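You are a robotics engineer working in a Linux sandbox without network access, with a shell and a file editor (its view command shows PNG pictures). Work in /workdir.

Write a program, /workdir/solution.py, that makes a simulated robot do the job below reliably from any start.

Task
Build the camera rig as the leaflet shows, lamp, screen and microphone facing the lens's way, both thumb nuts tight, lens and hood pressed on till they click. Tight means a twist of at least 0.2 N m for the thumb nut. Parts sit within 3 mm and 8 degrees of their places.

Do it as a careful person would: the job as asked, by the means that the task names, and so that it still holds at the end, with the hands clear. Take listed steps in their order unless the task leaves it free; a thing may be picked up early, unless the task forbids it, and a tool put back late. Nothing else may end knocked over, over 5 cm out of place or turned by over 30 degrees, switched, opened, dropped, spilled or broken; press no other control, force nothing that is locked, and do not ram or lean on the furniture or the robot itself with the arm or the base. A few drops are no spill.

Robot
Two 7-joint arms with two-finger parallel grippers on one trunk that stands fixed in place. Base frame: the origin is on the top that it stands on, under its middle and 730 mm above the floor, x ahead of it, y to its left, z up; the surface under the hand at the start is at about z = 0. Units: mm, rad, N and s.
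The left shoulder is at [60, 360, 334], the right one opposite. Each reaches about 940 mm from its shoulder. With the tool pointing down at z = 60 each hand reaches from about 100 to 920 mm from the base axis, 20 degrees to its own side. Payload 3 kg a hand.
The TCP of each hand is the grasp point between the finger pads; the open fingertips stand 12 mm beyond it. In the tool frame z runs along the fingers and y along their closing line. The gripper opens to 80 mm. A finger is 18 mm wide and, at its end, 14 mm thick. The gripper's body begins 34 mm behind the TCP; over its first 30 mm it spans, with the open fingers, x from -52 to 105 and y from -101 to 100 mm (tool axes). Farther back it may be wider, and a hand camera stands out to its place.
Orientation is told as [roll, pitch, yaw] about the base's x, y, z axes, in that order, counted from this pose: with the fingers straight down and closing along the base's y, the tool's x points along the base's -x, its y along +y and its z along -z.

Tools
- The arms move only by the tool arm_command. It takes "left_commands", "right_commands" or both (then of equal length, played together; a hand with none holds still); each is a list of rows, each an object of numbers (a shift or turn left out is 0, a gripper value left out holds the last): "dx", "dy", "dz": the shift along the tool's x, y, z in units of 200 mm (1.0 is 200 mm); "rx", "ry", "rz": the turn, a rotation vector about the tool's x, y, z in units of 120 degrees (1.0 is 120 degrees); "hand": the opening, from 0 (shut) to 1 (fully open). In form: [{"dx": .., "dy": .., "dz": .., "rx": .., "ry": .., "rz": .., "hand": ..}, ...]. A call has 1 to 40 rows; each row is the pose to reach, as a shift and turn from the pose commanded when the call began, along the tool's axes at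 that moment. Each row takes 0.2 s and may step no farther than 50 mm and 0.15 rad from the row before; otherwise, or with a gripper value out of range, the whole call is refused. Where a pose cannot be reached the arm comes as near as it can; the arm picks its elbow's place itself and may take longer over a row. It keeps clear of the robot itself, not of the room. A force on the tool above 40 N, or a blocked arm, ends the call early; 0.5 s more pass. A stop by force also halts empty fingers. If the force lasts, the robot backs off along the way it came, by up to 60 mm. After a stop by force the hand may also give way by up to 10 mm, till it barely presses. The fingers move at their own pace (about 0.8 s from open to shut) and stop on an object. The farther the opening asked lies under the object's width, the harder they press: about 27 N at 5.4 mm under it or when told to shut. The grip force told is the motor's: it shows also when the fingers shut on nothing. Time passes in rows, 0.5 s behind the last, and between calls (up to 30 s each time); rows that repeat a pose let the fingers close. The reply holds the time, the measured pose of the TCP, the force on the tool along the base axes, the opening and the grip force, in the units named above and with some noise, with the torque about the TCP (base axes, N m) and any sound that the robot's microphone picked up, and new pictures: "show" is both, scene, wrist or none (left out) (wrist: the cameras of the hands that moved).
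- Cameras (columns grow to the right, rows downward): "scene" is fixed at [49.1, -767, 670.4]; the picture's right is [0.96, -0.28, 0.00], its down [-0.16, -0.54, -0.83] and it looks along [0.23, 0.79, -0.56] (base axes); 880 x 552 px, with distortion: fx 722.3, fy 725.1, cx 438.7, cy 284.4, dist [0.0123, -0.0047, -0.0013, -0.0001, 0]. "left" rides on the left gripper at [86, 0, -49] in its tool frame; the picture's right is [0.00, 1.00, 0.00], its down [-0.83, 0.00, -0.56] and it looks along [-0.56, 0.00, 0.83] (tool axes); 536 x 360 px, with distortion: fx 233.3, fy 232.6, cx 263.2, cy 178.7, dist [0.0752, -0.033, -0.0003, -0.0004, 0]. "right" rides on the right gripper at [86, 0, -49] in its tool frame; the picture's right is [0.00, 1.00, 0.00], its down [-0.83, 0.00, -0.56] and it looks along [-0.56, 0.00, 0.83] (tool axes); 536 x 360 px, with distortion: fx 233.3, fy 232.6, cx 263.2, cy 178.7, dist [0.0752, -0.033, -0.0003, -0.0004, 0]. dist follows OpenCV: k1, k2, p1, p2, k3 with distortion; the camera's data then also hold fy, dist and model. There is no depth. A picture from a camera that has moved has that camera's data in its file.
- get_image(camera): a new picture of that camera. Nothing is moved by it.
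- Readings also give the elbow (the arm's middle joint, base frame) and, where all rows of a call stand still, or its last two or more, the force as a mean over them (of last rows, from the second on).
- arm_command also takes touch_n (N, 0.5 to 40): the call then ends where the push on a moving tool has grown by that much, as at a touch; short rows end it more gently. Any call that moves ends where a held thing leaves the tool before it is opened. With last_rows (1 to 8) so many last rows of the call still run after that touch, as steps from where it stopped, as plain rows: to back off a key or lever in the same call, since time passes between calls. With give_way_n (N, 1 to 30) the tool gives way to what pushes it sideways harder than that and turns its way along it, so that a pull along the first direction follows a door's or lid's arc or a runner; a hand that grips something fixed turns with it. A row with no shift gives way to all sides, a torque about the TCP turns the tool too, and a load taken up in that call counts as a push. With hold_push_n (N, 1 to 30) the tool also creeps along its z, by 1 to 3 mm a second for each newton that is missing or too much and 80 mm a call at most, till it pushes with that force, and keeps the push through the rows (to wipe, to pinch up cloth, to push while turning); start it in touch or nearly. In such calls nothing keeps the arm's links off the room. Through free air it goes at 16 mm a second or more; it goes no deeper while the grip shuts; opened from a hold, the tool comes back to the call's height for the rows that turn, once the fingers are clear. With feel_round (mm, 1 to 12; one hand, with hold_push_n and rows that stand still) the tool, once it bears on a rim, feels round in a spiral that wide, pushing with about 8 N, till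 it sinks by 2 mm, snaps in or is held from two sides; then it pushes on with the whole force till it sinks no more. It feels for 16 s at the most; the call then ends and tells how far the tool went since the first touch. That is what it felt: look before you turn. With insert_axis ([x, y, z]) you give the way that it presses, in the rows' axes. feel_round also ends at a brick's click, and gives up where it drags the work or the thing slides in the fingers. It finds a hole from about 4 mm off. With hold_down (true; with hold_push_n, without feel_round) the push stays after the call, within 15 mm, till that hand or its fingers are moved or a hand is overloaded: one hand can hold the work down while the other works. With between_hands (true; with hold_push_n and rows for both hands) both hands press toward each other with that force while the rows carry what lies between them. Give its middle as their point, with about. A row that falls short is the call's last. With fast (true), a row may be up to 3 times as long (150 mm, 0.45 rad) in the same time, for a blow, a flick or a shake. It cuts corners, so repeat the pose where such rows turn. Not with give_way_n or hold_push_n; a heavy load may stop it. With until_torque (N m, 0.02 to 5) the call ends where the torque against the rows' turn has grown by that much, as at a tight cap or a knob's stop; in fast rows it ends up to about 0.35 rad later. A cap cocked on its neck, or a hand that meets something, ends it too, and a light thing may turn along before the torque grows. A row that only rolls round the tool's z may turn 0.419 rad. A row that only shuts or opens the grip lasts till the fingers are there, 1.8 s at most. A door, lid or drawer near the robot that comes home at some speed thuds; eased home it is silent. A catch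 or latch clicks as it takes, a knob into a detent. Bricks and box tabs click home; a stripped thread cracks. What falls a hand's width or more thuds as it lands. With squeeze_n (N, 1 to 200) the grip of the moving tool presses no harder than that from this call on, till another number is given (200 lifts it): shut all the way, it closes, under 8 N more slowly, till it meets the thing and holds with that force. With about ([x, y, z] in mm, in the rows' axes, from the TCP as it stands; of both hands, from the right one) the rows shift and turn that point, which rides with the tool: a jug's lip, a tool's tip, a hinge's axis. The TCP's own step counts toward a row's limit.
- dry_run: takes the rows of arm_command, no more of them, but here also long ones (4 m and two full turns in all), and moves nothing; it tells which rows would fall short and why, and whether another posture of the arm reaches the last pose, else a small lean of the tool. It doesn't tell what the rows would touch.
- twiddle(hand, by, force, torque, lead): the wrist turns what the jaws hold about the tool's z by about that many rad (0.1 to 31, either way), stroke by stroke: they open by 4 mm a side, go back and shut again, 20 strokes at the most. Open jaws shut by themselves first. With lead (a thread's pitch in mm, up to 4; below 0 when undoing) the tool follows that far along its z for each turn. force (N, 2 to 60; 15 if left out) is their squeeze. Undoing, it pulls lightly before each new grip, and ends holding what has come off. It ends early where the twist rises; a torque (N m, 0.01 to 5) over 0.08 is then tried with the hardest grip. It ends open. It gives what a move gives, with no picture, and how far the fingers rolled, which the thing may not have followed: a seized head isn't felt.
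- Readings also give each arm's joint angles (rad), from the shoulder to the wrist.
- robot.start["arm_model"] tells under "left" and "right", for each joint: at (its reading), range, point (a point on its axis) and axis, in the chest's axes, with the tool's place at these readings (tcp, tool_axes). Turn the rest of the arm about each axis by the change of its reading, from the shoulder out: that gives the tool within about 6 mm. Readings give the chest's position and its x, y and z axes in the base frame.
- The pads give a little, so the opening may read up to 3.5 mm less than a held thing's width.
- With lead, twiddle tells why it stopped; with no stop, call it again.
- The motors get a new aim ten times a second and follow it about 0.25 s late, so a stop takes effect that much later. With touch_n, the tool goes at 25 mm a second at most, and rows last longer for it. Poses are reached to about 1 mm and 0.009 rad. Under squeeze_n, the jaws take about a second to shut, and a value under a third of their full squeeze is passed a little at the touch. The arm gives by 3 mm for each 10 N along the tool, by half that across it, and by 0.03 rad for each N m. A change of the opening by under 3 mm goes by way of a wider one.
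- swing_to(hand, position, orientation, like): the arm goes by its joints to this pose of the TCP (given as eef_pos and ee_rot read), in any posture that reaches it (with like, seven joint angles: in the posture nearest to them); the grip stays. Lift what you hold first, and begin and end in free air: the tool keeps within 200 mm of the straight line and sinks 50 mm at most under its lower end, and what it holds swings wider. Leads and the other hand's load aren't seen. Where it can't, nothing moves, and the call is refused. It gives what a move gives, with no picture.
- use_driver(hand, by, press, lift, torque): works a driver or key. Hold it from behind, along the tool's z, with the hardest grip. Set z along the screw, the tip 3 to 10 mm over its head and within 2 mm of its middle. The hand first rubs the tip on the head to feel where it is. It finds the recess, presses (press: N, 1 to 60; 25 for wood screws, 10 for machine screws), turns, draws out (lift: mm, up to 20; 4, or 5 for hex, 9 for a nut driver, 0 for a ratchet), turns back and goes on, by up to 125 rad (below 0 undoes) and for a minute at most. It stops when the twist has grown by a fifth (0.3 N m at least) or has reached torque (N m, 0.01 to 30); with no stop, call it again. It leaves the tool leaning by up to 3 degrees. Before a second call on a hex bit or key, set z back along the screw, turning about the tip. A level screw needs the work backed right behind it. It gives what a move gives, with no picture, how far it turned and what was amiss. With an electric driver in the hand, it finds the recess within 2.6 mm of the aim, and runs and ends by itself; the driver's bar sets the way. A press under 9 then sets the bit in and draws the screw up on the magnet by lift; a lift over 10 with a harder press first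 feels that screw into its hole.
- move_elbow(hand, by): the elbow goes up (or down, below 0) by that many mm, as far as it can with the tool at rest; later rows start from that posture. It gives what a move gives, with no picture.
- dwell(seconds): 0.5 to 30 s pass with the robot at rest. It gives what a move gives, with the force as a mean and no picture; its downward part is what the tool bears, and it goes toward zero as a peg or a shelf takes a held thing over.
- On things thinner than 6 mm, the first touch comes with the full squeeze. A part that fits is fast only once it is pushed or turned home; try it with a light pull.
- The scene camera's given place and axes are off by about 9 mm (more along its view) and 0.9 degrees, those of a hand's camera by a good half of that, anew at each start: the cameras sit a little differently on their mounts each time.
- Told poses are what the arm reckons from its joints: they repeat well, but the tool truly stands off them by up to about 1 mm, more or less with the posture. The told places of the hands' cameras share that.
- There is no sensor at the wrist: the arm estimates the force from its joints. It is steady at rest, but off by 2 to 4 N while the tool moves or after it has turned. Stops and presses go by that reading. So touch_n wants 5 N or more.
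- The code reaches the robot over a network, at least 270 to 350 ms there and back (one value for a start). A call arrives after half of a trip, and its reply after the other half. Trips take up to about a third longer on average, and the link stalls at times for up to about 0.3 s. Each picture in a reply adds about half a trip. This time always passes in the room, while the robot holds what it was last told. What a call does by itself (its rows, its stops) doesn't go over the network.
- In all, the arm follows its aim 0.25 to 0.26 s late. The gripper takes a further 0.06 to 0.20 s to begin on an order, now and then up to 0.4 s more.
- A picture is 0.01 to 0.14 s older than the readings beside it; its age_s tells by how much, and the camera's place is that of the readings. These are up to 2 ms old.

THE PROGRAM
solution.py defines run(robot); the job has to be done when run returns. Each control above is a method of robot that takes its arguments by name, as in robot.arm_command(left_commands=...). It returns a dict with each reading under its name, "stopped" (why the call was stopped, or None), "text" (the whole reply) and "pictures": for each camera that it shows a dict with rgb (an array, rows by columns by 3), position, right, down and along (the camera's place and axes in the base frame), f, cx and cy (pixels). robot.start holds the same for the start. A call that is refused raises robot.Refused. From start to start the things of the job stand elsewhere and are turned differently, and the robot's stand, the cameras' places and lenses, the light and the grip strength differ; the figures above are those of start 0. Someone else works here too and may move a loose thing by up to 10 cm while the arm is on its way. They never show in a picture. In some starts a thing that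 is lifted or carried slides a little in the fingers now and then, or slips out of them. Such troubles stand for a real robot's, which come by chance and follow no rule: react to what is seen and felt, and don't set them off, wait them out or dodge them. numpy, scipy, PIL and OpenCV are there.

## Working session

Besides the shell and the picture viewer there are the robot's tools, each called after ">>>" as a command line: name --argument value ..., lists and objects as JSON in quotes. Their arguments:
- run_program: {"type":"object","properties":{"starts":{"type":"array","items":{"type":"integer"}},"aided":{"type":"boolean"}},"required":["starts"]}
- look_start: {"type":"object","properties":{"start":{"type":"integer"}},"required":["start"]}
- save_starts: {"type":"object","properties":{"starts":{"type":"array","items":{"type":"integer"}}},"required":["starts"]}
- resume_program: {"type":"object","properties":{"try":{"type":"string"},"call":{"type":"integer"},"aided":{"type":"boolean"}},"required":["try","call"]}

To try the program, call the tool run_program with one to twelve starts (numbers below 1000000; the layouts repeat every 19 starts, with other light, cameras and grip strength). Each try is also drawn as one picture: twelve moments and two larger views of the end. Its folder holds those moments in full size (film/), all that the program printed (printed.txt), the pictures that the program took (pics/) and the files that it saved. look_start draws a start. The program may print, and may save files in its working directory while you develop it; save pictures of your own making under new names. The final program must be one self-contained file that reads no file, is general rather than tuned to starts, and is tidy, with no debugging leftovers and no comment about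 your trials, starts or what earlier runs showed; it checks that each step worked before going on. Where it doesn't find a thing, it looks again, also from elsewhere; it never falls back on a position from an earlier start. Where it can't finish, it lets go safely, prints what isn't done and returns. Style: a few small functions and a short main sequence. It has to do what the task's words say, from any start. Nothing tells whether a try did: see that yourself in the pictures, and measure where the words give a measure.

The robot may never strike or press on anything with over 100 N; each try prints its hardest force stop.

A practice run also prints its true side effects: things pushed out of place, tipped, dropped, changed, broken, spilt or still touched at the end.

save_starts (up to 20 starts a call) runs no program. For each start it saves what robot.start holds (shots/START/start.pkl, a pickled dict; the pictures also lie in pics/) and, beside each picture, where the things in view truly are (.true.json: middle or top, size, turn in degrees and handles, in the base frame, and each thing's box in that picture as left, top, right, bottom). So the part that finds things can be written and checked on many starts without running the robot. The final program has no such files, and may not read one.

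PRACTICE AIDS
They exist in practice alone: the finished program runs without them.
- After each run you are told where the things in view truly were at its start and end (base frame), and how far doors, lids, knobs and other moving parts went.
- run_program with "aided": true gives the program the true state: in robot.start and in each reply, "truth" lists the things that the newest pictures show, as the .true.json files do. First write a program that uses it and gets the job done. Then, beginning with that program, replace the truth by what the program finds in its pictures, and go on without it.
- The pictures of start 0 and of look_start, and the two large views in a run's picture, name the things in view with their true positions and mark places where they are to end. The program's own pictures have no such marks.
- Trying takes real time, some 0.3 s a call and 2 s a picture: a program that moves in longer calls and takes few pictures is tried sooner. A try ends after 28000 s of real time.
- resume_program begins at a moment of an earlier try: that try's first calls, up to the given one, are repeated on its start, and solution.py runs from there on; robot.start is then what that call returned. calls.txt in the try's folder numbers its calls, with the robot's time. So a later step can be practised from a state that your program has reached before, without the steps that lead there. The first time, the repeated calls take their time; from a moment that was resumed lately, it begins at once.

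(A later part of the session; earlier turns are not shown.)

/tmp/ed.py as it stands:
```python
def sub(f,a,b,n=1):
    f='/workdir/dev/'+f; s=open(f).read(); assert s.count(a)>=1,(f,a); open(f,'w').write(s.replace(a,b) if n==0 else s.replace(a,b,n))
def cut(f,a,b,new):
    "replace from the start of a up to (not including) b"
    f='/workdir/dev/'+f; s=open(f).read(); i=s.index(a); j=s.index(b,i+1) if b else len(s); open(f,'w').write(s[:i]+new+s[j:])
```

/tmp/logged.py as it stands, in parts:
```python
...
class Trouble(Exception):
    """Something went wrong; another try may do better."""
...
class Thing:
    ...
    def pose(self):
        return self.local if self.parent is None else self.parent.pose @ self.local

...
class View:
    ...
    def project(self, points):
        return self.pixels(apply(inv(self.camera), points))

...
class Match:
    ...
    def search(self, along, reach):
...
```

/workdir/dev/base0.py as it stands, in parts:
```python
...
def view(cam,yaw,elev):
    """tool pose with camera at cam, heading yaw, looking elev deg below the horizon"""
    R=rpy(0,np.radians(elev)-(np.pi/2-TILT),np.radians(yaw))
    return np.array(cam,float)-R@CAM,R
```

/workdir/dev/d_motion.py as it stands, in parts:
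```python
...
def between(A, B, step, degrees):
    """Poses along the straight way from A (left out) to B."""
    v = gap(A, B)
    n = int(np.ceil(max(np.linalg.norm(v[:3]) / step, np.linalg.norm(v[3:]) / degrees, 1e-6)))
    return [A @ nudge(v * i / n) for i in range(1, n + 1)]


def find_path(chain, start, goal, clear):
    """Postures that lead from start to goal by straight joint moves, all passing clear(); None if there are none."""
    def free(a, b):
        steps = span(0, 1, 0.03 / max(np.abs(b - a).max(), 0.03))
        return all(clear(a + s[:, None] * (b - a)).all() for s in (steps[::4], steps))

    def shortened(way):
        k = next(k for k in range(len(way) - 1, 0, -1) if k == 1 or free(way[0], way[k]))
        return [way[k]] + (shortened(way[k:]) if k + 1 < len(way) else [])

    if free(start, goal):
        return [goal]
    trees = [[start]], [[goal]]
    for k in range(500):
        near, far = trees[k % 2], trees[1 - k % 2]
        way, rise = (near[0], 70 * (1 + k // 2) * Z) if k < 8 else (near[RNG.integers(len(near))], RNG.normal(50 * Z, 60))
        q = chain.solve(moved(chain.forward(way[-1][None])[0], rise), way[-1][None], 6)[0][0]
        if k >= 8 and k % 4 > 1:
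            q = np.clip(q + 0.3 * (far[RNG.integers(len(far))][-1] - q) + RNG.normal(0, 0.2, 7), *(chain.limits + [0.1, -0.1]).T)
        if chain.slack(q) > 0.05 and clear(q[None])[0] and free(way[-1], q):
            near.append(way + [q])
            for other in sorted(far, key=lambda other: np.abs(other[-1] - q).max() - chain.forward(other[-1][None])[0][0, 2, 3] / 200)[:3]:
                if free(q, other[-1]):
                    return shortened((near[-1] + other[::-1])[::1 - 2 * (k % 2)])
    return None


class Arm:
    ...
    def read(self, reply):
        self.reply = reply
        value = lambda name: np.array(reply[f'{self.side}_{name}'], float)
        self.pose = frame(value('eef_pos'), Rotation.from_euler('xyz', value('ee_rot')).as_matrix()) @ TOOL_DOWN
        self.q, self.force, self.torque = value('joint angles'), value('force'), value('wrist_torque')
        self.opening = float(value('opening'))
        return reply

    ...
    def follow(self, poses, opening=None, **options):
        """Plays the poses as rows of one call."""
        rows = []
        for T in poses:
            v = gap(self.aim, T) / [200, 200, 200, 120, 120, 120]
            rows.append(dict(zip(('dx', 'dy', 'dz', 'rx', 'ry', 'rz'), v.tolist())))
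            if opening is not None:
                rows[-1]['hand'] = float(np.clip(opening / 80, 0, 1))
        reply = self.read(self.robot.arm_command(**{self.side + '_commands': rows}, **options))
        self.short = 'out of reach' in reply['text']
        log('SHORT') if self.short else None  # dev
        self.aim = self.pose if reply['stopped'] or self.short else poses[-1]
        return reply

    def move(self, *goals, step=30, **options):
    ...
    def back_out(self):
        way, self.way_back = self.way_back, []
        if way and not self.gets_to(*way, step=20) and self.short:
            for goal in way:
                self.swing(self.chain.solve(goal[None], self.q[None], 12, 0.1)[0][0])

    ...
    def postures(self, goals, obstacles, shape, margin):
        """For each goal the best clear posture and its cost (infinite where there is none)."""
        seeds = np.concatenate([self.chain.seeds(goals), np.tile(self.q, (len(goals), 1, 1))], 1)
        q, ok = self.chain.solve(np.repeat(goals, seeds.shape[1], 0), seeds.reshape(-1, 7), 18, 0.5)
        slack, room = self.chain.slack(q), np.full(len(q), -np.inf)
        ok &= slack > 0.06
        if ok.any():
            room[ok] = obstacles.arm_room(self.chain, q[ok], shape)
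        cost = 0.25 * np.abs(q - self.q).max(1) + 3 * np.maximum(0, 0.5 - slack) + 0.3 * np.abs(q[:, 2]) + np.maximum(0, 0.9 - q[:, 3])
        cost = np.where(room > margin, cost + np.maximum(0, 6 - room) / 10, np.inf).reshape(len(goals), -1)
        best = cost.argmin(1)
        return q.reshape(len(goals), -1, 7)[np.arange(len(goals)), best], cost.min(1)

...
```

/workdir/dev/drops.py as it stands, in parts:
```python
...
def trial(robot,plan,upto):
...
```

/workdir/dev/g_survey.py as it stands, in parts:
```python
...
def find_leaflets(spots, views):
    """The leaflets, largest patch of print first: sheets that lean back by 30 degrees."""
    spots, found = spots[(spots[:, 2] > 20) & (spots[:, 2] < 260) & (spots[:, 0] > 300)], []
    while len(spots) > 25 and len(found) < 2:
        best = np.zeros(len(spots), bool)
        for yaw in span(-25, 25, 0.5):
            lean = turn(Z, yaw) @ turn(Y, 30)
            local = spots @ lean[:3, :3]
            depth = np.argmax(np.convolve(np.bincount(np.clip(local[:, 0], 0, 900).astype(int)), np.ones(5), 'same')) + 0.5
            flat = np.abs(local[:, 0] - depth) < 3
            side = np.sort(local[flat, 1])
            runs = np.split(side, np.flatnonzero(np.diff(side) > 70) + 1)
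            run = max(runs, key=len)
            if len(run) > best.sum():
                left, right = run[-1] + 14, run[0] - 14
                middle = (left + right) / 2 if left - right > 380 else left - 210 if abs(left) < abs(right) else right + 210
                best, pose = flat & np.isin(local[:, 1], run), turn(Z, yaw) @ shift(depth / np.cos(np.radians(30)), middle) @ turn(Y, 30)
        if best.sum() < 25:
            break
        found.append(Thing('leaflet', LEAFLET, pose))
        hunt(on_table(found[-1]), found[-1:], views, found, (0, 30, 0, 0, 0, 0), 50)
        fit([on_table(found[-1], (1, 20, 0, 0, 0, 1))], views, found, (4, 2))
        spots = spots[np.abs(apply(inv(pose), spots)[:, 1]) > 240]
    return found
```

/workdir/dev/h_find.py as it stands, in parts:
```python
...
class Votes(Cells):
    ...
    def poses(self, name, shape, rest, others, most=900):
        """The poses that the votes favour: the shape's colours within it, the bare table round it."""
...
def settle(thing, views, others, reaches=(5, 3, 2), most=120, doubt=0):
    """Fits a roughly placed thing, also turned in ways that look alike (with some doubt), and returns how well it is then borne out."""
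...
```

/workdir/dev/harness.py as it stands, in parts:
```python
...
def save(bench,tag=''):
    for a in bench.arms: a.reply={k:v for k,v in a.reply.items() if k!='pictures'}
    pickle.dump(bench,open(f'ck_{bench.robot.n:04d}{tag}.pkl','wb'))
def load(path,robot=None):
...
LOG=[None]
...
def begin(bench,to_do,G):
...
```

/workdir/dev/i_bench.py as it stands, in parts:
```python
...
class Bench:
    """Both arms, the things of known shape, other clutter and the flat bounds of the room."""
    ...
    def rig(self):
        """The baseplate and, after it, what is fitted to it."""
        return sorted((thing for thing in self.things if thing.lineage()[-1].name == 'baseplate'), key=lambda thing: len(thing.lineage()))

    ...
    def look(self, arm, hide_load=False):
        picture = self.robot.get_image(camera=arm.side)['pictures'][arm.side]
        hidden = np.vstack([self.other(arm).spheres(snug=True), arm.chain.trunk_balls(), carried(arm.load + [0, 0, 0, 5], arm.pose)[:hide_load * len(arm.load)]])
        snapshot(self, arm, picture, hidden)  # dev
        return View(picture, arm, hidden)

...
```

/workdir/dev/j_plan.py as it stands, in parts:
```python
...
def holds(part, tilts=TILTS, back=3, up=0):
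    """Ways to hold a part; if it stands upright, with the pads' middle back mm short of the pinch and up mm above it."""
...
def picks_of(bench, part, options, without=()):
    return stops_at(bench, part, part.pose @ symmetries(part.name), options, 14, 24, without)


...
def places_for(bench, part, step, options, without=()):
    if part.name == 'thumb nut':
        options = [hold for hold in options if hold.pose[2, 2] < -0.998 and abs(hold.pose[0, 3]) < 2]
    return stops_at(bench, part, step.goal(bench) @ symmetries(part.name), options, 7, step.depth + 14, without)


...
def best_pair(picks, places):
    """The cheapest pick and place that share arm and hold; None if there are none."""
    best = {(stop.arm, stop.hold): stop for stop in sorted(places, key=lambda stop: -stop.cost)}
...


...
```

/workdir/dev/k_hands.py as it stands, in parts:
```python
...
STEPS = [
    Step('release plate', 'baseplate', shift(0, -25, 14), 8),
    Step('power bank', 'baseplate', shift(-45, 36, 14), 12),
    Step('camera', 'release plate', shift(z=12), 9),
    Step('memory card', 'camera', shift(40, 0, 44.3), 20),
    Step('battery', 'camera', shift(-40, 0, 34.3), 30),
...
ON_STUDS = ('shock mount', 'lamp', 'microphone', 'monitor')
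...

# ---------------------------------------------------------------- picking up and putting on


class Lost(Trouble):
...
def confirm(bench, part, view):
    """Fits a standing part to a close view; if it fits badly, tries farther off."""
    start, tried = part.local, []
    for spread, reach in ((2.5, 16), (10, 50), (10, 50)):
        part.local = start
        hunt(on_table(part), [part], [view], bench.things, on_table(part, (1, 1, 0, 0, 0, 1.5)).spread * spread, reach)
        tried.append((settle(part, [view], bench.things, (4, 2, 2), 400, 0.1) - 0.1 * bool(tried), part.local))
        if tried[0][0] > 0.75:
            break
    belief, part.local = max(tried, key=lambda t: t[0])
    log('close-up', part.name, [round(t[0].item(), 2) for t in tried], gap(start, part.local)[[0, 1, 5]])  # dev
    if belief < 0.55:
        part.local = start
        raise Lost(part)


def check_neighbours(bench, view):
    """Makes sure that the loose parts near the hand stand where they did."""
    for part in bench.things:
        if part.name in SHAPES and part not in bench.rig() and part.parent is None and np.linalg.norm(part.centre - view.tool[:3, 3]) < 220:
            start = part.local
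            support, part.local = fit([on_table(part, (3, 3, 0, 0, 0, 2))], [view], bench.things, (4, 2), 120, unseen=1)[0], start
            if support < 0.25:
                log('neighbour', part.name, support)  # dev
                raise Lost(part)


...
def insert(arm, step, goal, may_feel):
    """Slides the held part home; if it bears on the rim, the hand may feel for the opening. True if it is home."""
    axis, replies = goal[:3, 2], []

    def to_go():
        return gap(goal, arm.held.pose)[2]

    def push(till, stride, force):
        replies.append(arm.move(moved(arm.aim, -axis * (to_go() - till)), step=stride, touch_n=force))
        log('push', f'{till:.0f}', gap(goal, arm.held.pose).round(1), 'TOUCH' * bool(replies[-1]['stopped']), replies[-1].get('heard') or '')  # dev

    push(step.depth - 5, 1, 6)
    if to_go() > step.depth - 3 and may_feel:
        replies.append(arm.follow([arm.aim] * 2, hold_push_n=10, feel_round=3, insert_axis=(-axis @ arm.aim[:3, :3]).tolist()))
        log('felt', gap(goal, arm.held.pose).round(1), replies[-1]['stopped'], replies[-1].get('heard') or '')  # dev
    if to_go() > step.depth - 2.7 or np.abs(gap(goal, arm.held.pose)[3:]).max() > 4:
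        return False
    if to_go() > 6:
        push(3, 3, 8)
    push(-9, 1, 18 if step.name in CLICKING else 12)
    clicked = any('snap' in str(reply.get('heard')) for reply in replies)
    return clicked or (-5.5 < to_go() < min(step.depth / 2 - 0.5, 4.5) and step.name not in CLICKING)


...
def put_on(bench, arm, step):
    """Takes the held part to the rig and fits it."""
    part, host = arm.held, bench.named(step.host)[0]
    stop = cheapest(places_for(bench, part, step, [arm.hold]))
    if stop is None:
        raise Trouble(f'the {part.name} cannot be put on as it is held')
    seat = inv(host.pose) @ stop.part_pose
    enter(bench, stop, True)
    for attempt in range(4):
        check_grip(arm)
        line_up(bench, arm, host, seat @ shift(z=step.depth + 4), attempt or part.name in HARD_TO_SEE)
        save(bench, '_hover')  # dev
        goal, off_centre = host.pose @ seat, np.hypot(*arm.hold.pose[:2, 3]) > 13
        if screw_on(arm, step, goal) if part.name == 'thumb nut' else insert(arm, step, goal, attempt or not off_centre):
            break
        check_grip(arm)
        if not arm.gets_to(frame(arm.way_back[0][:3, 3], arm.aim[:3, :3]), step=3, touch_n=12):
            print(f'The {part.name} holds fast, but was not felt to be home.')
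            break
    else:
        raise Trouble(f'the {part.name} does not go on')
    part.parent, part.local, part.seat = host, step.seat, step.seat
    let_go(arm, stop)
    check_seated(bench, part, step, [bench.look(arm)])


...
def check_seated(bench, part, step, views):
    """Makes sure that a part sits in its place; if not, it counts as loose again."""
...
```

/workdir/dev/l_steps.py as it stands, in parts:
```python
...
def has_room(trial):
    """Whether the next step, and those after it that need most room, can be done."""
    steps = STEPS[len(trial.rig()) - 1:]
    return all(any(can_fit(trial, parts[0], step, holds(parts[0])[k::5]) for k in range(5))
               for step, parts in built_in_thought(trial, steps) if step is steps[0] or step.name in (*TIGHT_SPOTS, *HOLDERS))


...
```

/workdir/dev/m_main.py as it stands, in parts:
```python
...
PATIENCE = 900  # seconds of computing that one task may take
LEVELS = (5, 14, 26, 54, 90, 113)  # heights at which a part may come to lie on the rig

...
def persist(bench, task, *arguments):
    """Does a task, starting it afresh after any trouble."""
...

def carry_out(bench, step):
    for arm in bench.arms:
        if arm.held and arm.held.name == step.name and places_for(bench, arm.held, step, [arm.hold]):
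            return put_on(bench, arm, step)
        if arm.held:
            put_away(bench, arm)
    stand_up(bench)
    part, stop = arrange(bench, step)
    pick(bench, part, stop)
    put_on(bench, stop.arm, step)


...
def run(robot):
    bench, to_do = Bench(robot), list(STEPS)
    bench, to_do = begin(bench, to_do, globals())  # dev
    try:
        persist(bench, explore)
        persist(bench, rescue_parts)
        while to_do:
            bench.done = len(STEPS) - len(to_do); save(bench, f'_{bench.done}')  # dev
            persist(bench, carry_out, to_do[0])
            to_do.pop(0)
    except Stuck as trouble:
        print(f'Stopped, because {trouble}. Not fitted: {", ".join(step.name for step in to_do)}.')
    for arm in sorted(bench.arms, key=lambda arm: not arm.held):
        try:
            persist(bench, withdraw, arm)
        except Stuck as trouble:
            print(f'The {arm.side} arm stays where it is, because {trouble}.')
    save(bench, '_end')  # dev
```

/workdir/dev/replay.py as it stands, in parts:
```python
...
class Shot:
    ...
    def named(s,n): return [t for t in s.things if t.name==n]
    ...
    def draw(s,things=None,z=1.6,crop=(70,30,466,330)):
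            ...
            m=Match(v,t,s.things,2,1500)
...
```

```bash
cd /workdir; for r in 029_start45 026_start28 029_start41; do f=runs/$r/calls.log; n=$(grep -n "===== pick windscreen" $f | head -1 | cut -d: -f1); tail -n +$n $f | head -64 | grep -v "rig \[" | awk '/# grip/{p=1} p' | head -$([ $r = 029_start45 ] && echo 32 || echo 14) | sed 's/arm_command //; s/_commands//; s/stopped in row.*/STOP/' | cut -c1-150; echo; done
```

```text
      # grip 1 [0.65, 0.65, 0.48, 0.51] [-0.65  1.39 -1.48]
513 t1255 {'left': 2} -> [ 408.9 -169.9  161.6] F[-4.4 -0.2 -0.9] M[-0.14 -0.65 -0.63] o29.2 g44.0  
514 t1256 {'left': 3, 'touch_n': 9} -> [ 412.  -160.8  160.7] F[0.4 0.1 0.5] M[0.12 0.08 0.22] o29.2 g43.8  
515 get_image {'camera': 'left'}
      # off [ 0.8  0.7 -0.4 -0.1 -0.   0.2]
516 t1258 {'left': 1, 'touch_n': 9} -> [ 410.5 -160.9  160.4] F[ 0.7 -0.1 -0.7] M[ 0.03 -0.02  0.03] o29.2 g44.1  
517 t1261 {'left': 10, 'touch_n': 6} -> [ 413.  -153.6  161.9] F[-1.3 -4.4  1.4] M[ 0.17 -0.29 -0.09] o29.2 g44.1  
      # push 25 [-1.   0.7 26.5  0.1  0.1  0.2]  
518 t1263 {'left': 8, 'touch_n': 8} -> [ 414.  -150.2  164.1] F[0.  1.3 0.5] M[-0.13  0.1   0.23] o29.2 g44.0 STOP
      # push 3 [-2.7  2.3 23.   0.3  0.1  0.3] TOUCH 
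519 t1269 {'left': 32, 'touch_n': 12} -> [ 418.7 -133.9  166. ] F[-2.  -3.1  2.4] M[-0.09 -0.01 -0.15] o29.2 g44.2 STOP
      # push -9 [-4.3  3.1  6.   0.2 -0.4  0.5] TOUCH 
520 t1272 {'left': 13, 'touch_n': 12} -> [ 409.4 -169.   158.3] F[0.8 1.2 1. ] M[-0.12  0.16  0.13] o29.2 g43.8  
521 get_image {'camera': 'left'}
      # grip 1 [0.75, 0.66, 0.58, 0.57] [ 0.04 -0.15  0.26]
522 t1275 swing_to {'hand': 'right', 'position': [329.84, -430.05, 549.78]} -> [ 329.  -430.4  550.2] F[ 0.4 -0.1 -0.2] M[-0.08 -0.22 -0.11] o9.8 g0.1
523 t1280 swing_to {'hand': 'right', 'position': [531.74, -167.16, 250.55]} -> [ 531.5 -166.7  250.7] F[0.4 2.9 0. ] M[-0.53 -0.62  0.42] o9.8 g0.1  
524 get_image {'camera': 'right'}
525 t1282 swing_to {'hand': 'right', 'position': [531.07, -167.11, 319.83]} -> [ 531.1 -167.4  319.7] F[ 0.5  3.7 -0.2] M[-0.47 -0.46  0.35] o9.8 g0.0
526 t1286 swing_to {'hand': 'right', 'position': [330.0, -430.0, 480.0]} -> [ 329.8 -430.   480.3] F[ 0.7 -0.2  0.8] M[ 0.08 -0.02  0.  ] o9.8 g0.0  
      # grip 2 [0.8, 0.76, 0.67, 0.7] [ 0.09 -0.23  0.32]
527 t1290 {'left': 1} -> [ 409.  -169.2  158.6] F[0.7 1.2 0.8] M[0.07 0.11 0.22] o29.2 g44.3  
528 t1291 {'left': 3, 'touch_n': 9} -> [ 412.9 -161.1  158.3] F[ 0.3 -0.7  0.2] M[ 0.01 -0.18 -0.07] o29.2 g43.4  
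529 get_image {'camera': 'left'}
      # off [ 1.6 -1.2 -0.5  0.2  0.5 -0.3]
530 t1294 {'left': 1, 'touch_n': 9} -> [ 413.  -161.2  158.5] F[ 0.1 -0.1  0.1] M[0. 0. 0.] o29.2 g43.7  
531 get_image {'camera': 'left'}
      # off [ 1.5 -1.2 -0.4  0.2  0.5 -0.4]
532 t1296 {'left': 1, 'touch_n': 9} -> [ 413.  -161.2  158.5] F[ 0.   0.1 -0.2] M[0.   0.   0.04] o29.2 g43.9  
533 t1299 {'left': 9, 'touch_n': 6} -> [ 415.3 -153.2  158.9] F[-1.6 -2.9  0.6] M[ 0.02 -0.06 -0.08] o29.2 g44.2  
      # push 25 [ 1.1 -1.1 25.3  0.1  0.5 -0.4]  
534 t1300 {'left': 8, 'touch_n': 8} -> [ 416.1 -148.3  159.7] F[-0.5  0.7  1.6] M[-0.14  0.18  0.09] o29.2 g43.4 STOP

      # grip 1 [0.72, 0.68, 0.58, 0.57] [-0.27  0.5  -0.32]
733 t1616 {'left': 2} -> [365.6  30.2 160.1] F[-0.9 -0.7  1.9] M[-0.25  0.    0.61] o29.6 g36.6  
734 t1618 {'left': 3, 'touch_n': 9} -> [362.6  18.9 160.2] F[0.1 0.3 0.3] M[ 0.04  0.2  -0.25] o29.6 g36.0  
735 get_image {'camera': 'left'}
      # off [-0.2  0.1  0.8 -0.4 -0.4 -0.1]
736 t1620 {'left': 1, 'touch_n': 9} -> [362.9  18.1 160.3] F[ 0.1  0.2 -0.3] M[ 0.03 -0.03  0.03] o29.6 g35.7  
737 t1623 {'left': 9, 'touch_n': 6} -> [363.4   9.3 160.2] F[ 1.3  0.3 -0.5] M[ 0.02  0.03 -0.28] o29.6 g35.6  
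      # push 25 [ 0.2 -0.1 25.1 -0.1 -0.  -0.2]  
738 t1625 {'left': 8, 'touch_n': 8} -> [363.7  -3.9 160.8] F[-1.7  0.2  0.9] M[ 0.16 -0.16  0.28] o29.6 g35.2 STOP
      # push 3 [ 0.  -0.7 11.9 -0.2 -0.  -0.1] TOUCH 
739 t1628 {'left': 21, 'touch_n': 12} -> [364.5 -11.8 161.3] F[ 0.4  0.4 -0.7] M[-0.34  0.05 -0.04] o29.6 g35.7 STOP
      # push -9 [ 0.3 -1.4  4.  -0.1 -0.  -0.2] TOUCH thud
740 t1630 {'left': 1} -> [363.4 -11.8 160.5] F[-0.8  0.1 -0.8] M[-0.22  0.03  0.08] o36.7 g0.0  
741 t1631 {'left': 4} -> [375.4  43.5 154.7] F[-0.1 -0.5  0.2] M[-0.15 -0.23 -0.19] o36.7 g0.1  

      # grip 1 [0.65, 0.6, 0.56, 0.56] [0.01 0.03 0.07]
610 t1440 {'left': 2} -> [330.2 -29.8 160.2] F[4.3 5.5 0.8] M[-0.06  0.01 -0.28] o29.6 g32.9  
611 t1442 {'left': 3, 'touch_n': 9} -> [339.1 -27.7 160.4] F[-0.7 -0.7 -1.5] M[-0.11 -0.19 -0.05] o29.6 g33.4  
612 get_image {'camera': 'left'}
      # off [-0.6 -0.3  0.2  0.2 -0.4 -0. ]
613 t1444 {'left': 1, 'touch_n': 9} -> [339.1 -27.4 160.4] F[0.  0.  0.5] M[ 0.09  0.06 -0.06] o29.6 g32.8  
614 t1447 {'left': 10, 'touch_n': 6} -> [348.8 -26.9 160.1] F[-0.9  0.8  0.3] M[-0.05  0.1  -0.05] o29.6 g32.8  
      # push 25 [-0.5 -0.  24.5  0.3  0.1 -0. ]  
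615 t1449 {'left': 8, 'touch_n': 8} -> [370.1 -24.4 159.5] F[ 0.5 -0.1 -1.1] M[ 0.02 -0.14  0.  ] o29.6 g32.9  
      # push 3 [ 0.6  0.3  3.1  0.3  0.1 -0. ]  
616 t1452 {'left': 13, 'touch_n': 12} -> [375.2 -25.2 160.8] F[-1.4  0.3  0.7] M[ 0.04  0.15 -0.05] o29.6 g33.1 STOP
      # push -9 [-0.8 -0.7 -2.   0.3  0.1 -0. ] TOUCH 
617 t1454 {'left': 1} -> [376.1 -24.4 159.6] F[ 1.3 -0.2  0.5] M[0.06 0.24 0.04] o36.5 g0.1  
618 t1456 {'left': 4} -> [320.1 -28.4 160. ] F[1.1 0.7 0.4] M[-0.02  0.15 -0.2 ] o36.5 g0.1  
```

```bash
cd /workdir; cat > /tmp/w45.py <<'E'
import sys; sys.path.insert(0,'/workdir/dev')
from replay import *
def hovers(run,k):
    L=open(f'/workdir/runs/{run}/calls.log').read().split('===== pick windscreen')[1].split('\n')
    return [int(l.split()[0]) for l in L if 'get_image' in l][k]
ims=[]
for run,ks in (('029_start45',(1,2,3,4,5,6)),('026_start28',(1,2,3))):
    for k in ks:
        s=Shot(run,hovers(run,k)); m=s.named('microphone')[0]; w=s.named('windscreen')[0]
        c=s.view.project(((m.centre+w.centre)/2)[None])[0].astype(int); h=60 if s.held else 45
        ims.append(s.draw([m,w,s.named('shock mount')[0]],420/(2*h),(c[0]-h,c[1]-h,c[0]+h,c[1]+h))[:420,:420])
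cv2.imwrite('/workdir/v/a.png',np.vstack([np.hstack(ims[i:i+3]) for i in (0,3,6)])[...,::-1])
E
python3 /tmp/w45.py
```

```text
(no output)
```

View /workdir/v/a.png

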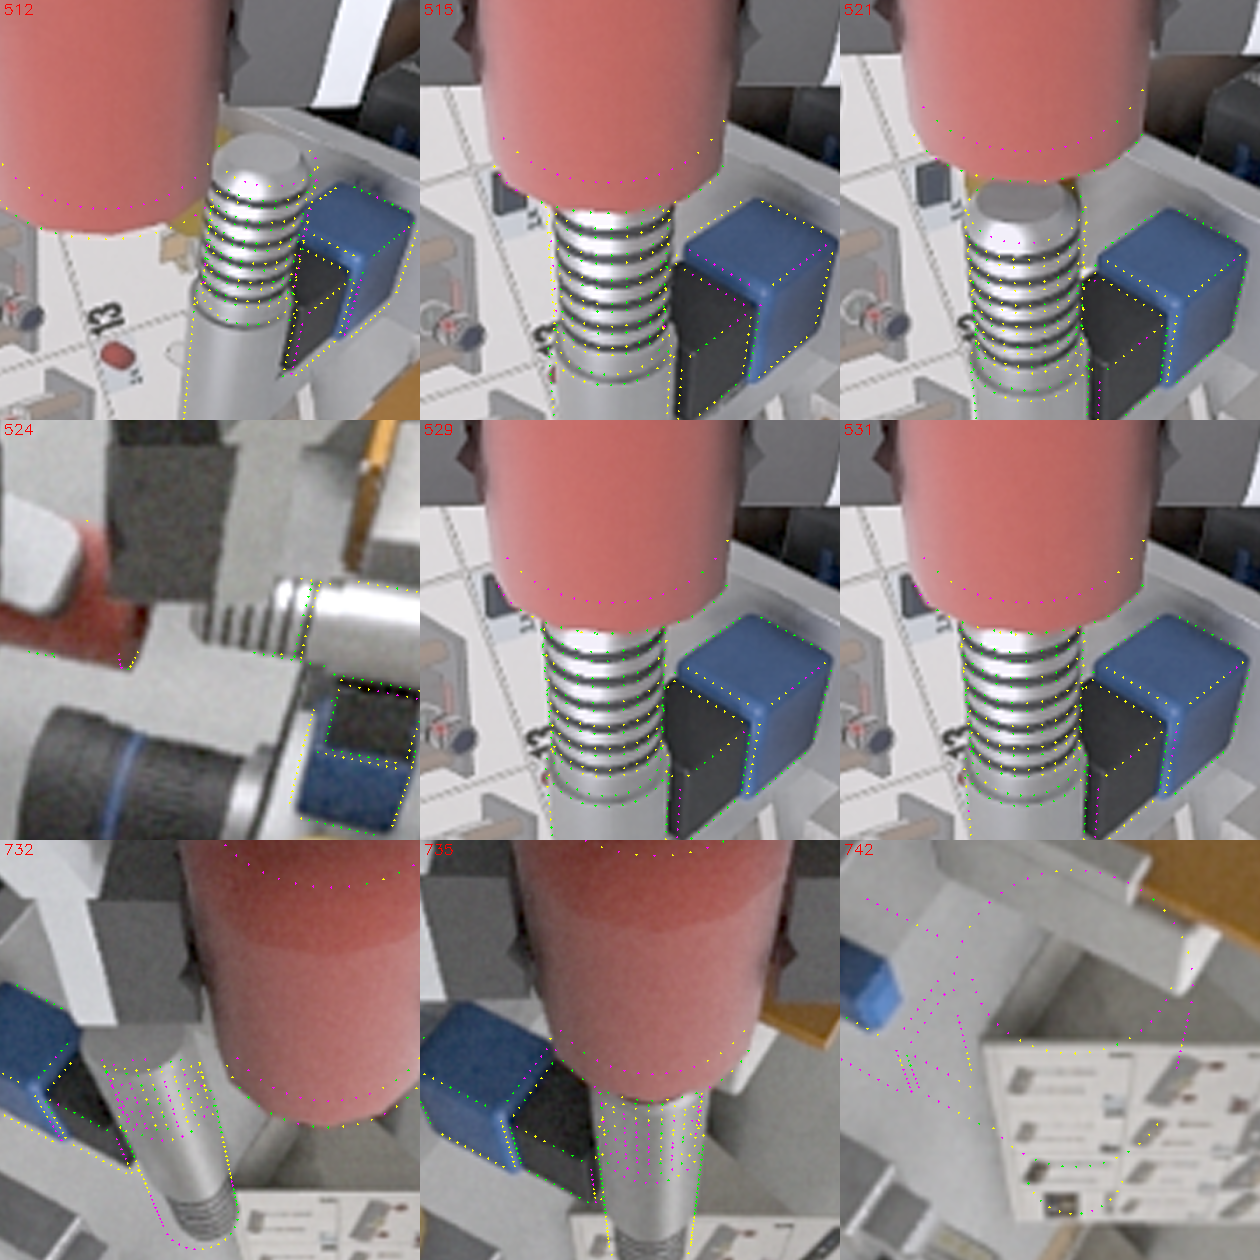

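```bash
cd /workdir; python3 - <<'E'
import re
T=open('runs/029_start45/texts.log').read().split('--- ')
for t in T:
    n=t.split('\n')[0]
    if n in('514','517','518','519','520','530','533','534','535'):
        L=t.split('\n'); print(n,[l[:230] for l in L if 'left_joint' in l or 'stopped' in l or 'reach' in l or 'left_eef' in l])
import pickle
m=pickle.load(open('shots/9/start.pkl','rb'))['arm_model']['left']; print(m['range'])
E
cat runs/02[79]_start*/texts.log | grep -o "the commanded pose [a-z ']*" | sort | uniq -c; cat runs/02[79]_start*/texts.log | grep -o "hand): [^;]*; the commanded pose [a-z]* [a-z]*" | sed 's/[0-9.]\+/N/g' | sort | uniq -c
```

```text
514 ['left_eef_pos: [412.0, -160.8, 160.7]', 'left_joint angles: [1.302, 1.171, -0.065, 0.942, -0.904, 2.093, -0.002]']
517 ['left_eef_pos: [413.0, -153.6, 161.9]', 'left_joint angles: [1.297, 1.133, -0.061, 1.009, -0.902, 2.075, 0.021]']
518 ['left_eef_pos: [414.0, -150.2, 164.1]', 'left_joint angles: [1.295, 1.112, -0.061, 1.04, -0.904, 2.066, 0.03]', "stopped in row 4 (left hand): the force on the tool changed by as much as was asked; the commanded pose now lies on the row's line, as far along as the tool got"]
519 ['left_eef_pos: [418.7, -133.9, 166.0]', 'left_joint angles: [1.278, 1.035, -0.056, 1.169, -0.901, 2.016, 0.073]', "stopped in row 25 (left hand): the force on the tool changed by as much as was asked; the commanded pose now lies on the row's line, as far along as the tool got"]
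520 ['left_eef_pos: [409.4, -169.0, 158.3]', 'left_joint angles: [1.316, 1.222, -0.077, 0.862, -0.911, 2.115, -0.03]']
530 ['left_eef_pos: [413.0, -161.2, 158.5]', 'left_joint angles: [1.304, 1.237, -0.08, 0.836, -0.895, 2.147, -0.042]']
533 ['left_eef_pos: [415.3, -153.2, 158.9]', 'left_joint angles: [1.295, 1.192, -0.075, 0.916, -0.892, 2.122, -0.012]']
534 ['left_eef_pos: [416.1, -148.3, 159.7]', 'left_joint angles: [1.29, 1.162, -0.072, 0.967, -0.888, 2.107, 0.005]', "stopped in row 5 (left hand): the force on the tool changed by as much as was asked; the commanded pose now lies on the row's line, as far along as the tool got"]
535 ['left_eef_pos: [425.6, -119.8, 158.5]', 'left_joint angles: [1.26, 1.049, -0.065, 1.173, -0.883, 2.03, 0.072]']
[[-2.86234, 2.86234], [-1.72788, 1.72788], [-2.86234, 2.86234], [0.10472, 3.03687], [-2.86234, 2.86234], [-0.57596, 3.12414], [-3.64774, 2.07694]]
     91 the commanded pose is now the measured one
    323 the commanded pose now lies on the row's line
     15 hand): it sank and bears again, or is held from two sides; the commanded pose is now
    323 hand): the force on the tool changed by as much as was asked; the commanded pose now lies
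      4 hand): the held thing left the tool; the commanded pose is now
     72 hand): the torque grew by the amount asked; the commanded pose is now
```

```bash
cd /workdir; cat > /tmp/dev.py <<'E'
import re,glob,numpy as np
rows=[]
for f in sorted(glob.glob('runs/02[5-79]_start*/calls.log')):
    T={t.split('\n')[0]:t for t in open(f.replace('calls.log','texts.log')).read().split('--- ')}
    L=open(f).read().split('\n'); part=None
    for i,l in enumerate(L):
        m=re.search(r'===== pick (.*?) (left|right)',l)
        if m: part,side=m.groups()
        m=re.search(r'# push (\S+) \[(.*?)\]',l)
        if m and m.group(1)!='-9':
            g=np.array(m.group(2).split(),float); n=L[i-1].split()[0]
            if n in T:
                q=eval(re.search(side+r'_joint angles: (\[.*?\])',T[n]).group(1)); rows.append((np.hypot(g[0],g[1]),f[5:16],part,side,m.group(1),q))
el=np.array([r[5][3] for r in rows]); d=np.array([r[0] for r in rows])
for a,b in ((0,1),(1,1.2),(1.2,1.5),(1.5,2),(2,2.5),(2.5,3.1)):
    k=(el>a)&(el<=b); print(a,b,k.sum(),d[k].mean().round(2) if k.any() else'',d[k].max().round(1) if k.any() else '')
for r in sorted(rows,key=lambda r:-r[0])[:6]: print(round(r[0],1),*r[1:])
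print()
for r in rows:
    if r[5][3]<1.25 and r[4]=='3': print(round(r[0],1),*r[1:])
E
python3 /tmp/dev.py | cut -c1-150
```

```text
0 1 4 1.36 1.6
1 1.2 22 0.71 3.5
1.2 1.5 18 0.43 0.7
1.5 2 79 0.42 1.5
2 2.5 483 0.42 1.3
2.5 3.1 142 0.41 1.0
3.5 029_start45 windscreen left 3 [1.295, 1.112, -0.061, 1.04, -0.904, 2.066, 0.03]
1.7 029_start45 windscreen left 3 [1.276, 1.127, -0.084, 1.031, -0.866, 2.091, 0.04]
1.6 029_start45 windscreen left 25 [1.297, 1.239, -0.096, 0.836, -0.874, 2.159, -0.026]
1.6 029_start45 windscreen left 25 [1.295, 1.192, -0.075, 0.916, -0.892, 2.122, -0.012]
1.5 027_start40 lamp left 3 [0.695, 0.499, -0.012, 1.866, 0.489, 1.497, 0.449]
1.4 029_start45 windscreen left 25 [1.292, 1.227, -0.086, 0.85, -0.876, 2.152, -0.021]

3.5 029_start45 windscreen left 3 [1.295, 1.112, -0.061, 1.04, -0.904, 2.066, 0.03]
0.9 029_start45 windscreen left 3 [1.29, 1.162, -0.072, 0.967, -0.888, 2.107, 0.005]
1.1 029_start45 windscreen left 3 [1.271, 1.119, -0.073, 1.04, -0.867, 2.087, 0.045]
1.7 029_start45 windscreen left 3 [1.276, 1.127, -0.084, 1.031, -0.866, 2.091, 0.04]
0.6 029_start45 windscreen left 3 [0.855, 1.007, 0.55, 1.232, -1.124, 2.079, -3.4]
0.4 029_start45 windscreen left 3 [0.841, 1.011, 0.569, 1.23, -1.127, 2.086, -3.391]
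0.4 029_start45 windscreen left 3 [1.286, 1.178, 0.007, 1.192, -1.297, 2.227, -1.6]
0.2 029_start45 windscreen left 3 [1.297, 1.187, -0.01, 1.178, -1.285, 2.227, -1.611]
0.1 029_start45 windscreen left 3 [1.276, 1.201, 0.019, 1.147, -1.297, 2.251, -1.614]
0.2 029_start45 windscreen left 3 [1.286, 1.183, 0.003, 1.175, -1.288, 2.227, -1.602]
0.6 029_start45 windscreen left 3 [0.845, 1.0, 0.56, 1.248, -1.129, 2.072, -3.402]
0.5 029_start45 windscreen left 3 [0.836, 1.005, 0.576, 1.246, -1.138, 2.08, -3.389]
```

```bash
cd /workdir; cat > /tmp/e4.py <<'E'
import sys; sys.path.insert(0,'/tmp')
from ed import *
f='g_survey.py'
sub(f,'"""The leaflets, largest patch of print first: sheets that lean back by 30 degrees."""','"""The leaflets, sheets that lean back by 30 degrees: first the rig\'s, then that of the other kit on its right."""')
sub(f,"""> 240]
    return found""","""> 240]
    return sorted(found, key=lambda leaflet: -leaflet.pose[1, 3])""")
f='d_motion.py'
sub(f,"np.maximum(0, 0.9 - q[:, 3])","2 * np.maximum(0, 1.5 - q[:, 3])")
sub(f,"""        self.aim = self.pose if reply['stopped'] or self.short else poses[-1]
        return reply
""","""        if "row's line" in str(reply['stopped']) and not self.short:
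            self.aim = nearest_on([self.aim, *poses], self.pose)
        else:
            self.aim = self.pose if reply['stopped'] or self.short else poses[-1]
        return reply
""")
sub(f,"""def find_path(""",'''def nearest_on(way, pose):
    """The pose on a way through several poses that is nearest to another."""
    line = way[:1] + [T for A, B in zip(way, way[1:]) for T in between(A, B, 0.25, 0.25)]
    return min(line, key=lambda T: np.linalg.norm((T - pose)[:3] * [40, 40, 40, 1]))


def find_path(''')
f='k_hands.py'
sub(f,"""    start, tried = part.local, []
    for spread, reach in ((2.5, 16), (10, 50), (10, 50)):
""","""    start = part.local
    tried = [(settle(part, [view], bench.things, (2,), 400, 0.1) - 0.03, part.local)]
    for spread, reach in ((2.5, 16), (10, 50), (10, 50)):
""")
sub(f,"""0.1) - 0.1 * bool(tried), part.local))
        if tried[0][0] > 0.75:""","""0.1) - 0.1 * (spread > 5), part.local))
        if tried[1][0] > 0.75:""")
sub(f,"""    push(step.depth - 5, 1, 6)
    if to_go() > step.depth - 3 and may_feel:
""","""    push(3 if step.name == 'windscreen' else step.depth - 5, 1, 6)
    if step.name == 'windscreen' and to_go() > 7:
        return False
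    if to_go() > step.depth - 3 and may_feel:
""")
sub(f,'''"""Slides the held part home; if it bears on the rim, the hand may feel for the opening. True if it is home."""''',
'''"""Slides the held part home; if it bears on the rim, the hand may feel for the opening. True if it is home.

    The windscreen is never urged, since that would lever the microphone off its stud.
    """''')
sub(f,"""    else:
        raise Trouble(f'the {part.name} does not go on')
""","""    else:
        if host.name in ON_STUDS:
            arm.back_out()
            check_seated(bench, host, next(s for s in STEPS if s.name == host.name), [bench.look(arm)])
        raise Trouble(f'the {part.name} does not go on')
""")
sub(f,"""# ---------------------------------------------------------------- picking up and putting on
""",'''
def steps_left(bench):
    fitted = [part.name for part in bench.rig()]
    return [step for k, step in enumerate(STEPS) if [s.name for s in STEPS[:k + 1]].count(step.name) > fitted.count(step.name)]


# ---------------------------------------------------------------- picking up and putting on
''')
f='l_steps.py'
sub(f,"steps = STEPS[len(trial.rig()) - 1:]","steps = steps_left(trial)")
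f='m_main.py'
sub(f,"""def carry_out(bench, step):
""","""def do_next_step(bench):
    step = steps_left(bench)[0]
""")
cut(f,"    bench, to_do = Bench(robot), list(STEPS)","    for arm in sorted(bench.arms, key=lambda arm: not arm.held):","""    bench = Bench(robot)
    bench = begin(bench, [], globals())[0]  # dev
    try:
        persist(bench, explore)
        persist(bench, rescue_parts)
        for _ in range(len(STEPS) + SPARE_STEPS):
            bench.done = len(STEPS) - len(steps_left(bench)); save(bench, f'_{bench.done}')  # dev
            if steps_left(bench):
                persist(bench, do_next_step)
    except Stuck as trouble:
        print(f'Stopped, because {trouble}.')
    if steps_left(bench):
        print(f'Not fitted: {", ".join(step.name for step in steps_left(bench))}.')
""")
sub(f,"LEVELS = (","SPARE_STEPS = 6  # steps that may be done again after parts have come off\nLEVELS = (")
E
cat /tmp/ed.py; python3 /tmp/e4.py; sed -n '/^def run/,$p' dev/m_main.py
cat > /tmp/b66.py <<'E'
import sys; sys.path.insert(0,'/workdir/dev')
from replay import *
import harness; harness.LOG[0]=sys.stdout
class B: pass
for run,n in (('029_start66',213),('026_start28',201)):
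  for k in range(2):
    s=Shot(run,n); b=B(); b.things=s.things; confirm(b,s.named('battery')[0],s.view)
b=load(glob.glob('/workdir/runs/029_start45/ck_*_16.pkl')[0]); p=b.named('windscreen')[0]; step=steps_left(b)[0]; print([s.name for s in steps_left(b)])
op=holds(p); pl=places_for(b,p,step,op); pk=picks_of(b,p,op)
for S in (pk,pl): print([(s.arm.side[0],round(np.degrees(np.arcsin(s.hold.pose[2,0]))),round(float(s.cost),1),round(float(s.postures[0][3]),1)) for s in sorted(S,key=lambda s:s.cost)[:40:4]])
print([(s.arm.side[0],round(np.degrees(np.arcsin(s.hold.pose[2,0]))),round(float(s.cost),1),round(float(s.postures[0][3]),1)) for s in best_pair(pk,pl)])
E
python3 /tmp/b66.py
```

```text
def sub(f,a,b,n=1):
    f='/workdir/dev/'+f; s=open(f).read(); assert s.count(a)>=1,(f,a); open(f,'w').write(s.replace(a,b) if n==0 else s.replace(a,b,n))
def cut(f,a,b,new):
    "replace from the start of a up to (not including) b"
    f='/workdir/dev/'+f; s=open(f).read(); i=s.index(a); j=s.index(b,i+1) if b else len(s); open(f,'w').write(s[:i]+new+s[j:])
def run(robot):
    bench = Bench(robot)
    bench = begin(bench, [], globals())[0]  # dev
    try:
        persist(bench, explore)
        persist(bench, rescue_parts)
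        for _ in range(len(STEPS) + SPARE_STEPS):
            bench.done = len(STEPS) - len(steps_left(bench)); save(bench, f'_{bench.done}')  # dev
            if steps_left(bench):
                persist(bench, do_next_step)
    except Stuck as trouble:
        print(f'Stopped, because {trouble}.')
    if steps_left(bench):
        print(f'Not fitted: {", ".join(step.name for step in steps_left(bench))}.')
    for arm in sorted(bench.arms, key=lambda arm: not arm.held):
        try:
            persist(bench, withdraw, arm)
        except Stuck as trouble:
            print(f'The {arm.side} arm stays where it is, because {trouble}.')
    save(bench, '_end')  # dev
      # close-up battery [0.65, 0.64, 0.58, 0.59] [-0.4   0.57  0.45]
      # close-up battery [0.65, 0.63, 0.59, 0.59] [-0.4   0.57  0.45]
      # close-up battery [0.6, 0.65, 0.58, 0.58] [-0.26  1.25 -6.15]
      # close-up battery [0.6, 0.68, 0.58, 0.58] [-0.59  1.22 -8.7 ]
['windscreen', 'monitor']
[('l', 0, 0.5, 1.8), ('l', 0, 0.5, 1.8), ('l', 0, 0.5, 1.8), ('l', 0, 0.6, 1.8), ('l', 12, 0.6, 1.7), ('l', -12, 0.7, 2.0), ('l', 12, 0.7, 1.9), ('l', 12, 0.7, 1.9), ('l', 24, 0.7, 1.5), ('l', -24, 0.8, 1.9)]
[('r', -24, 0.8, 2.6), ('r', 36, 0.9, 2.4), ('r', 48, 1.0, 2.4), ('r', 24, 1.1, 2.6), ('l', -24, 1.2, 1.4), ('r', 12, 1.3, 2.7), ('r', 36, 1.4, 2.6), ('r', 12, 1.4, 2.8), ('r', -12, 1.5, 2.8), ('l', -24, 1.5, 1.2)]
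[('l', -24, 0.8, 1.9), ('l', -24, 1.2, 1.4)]
```

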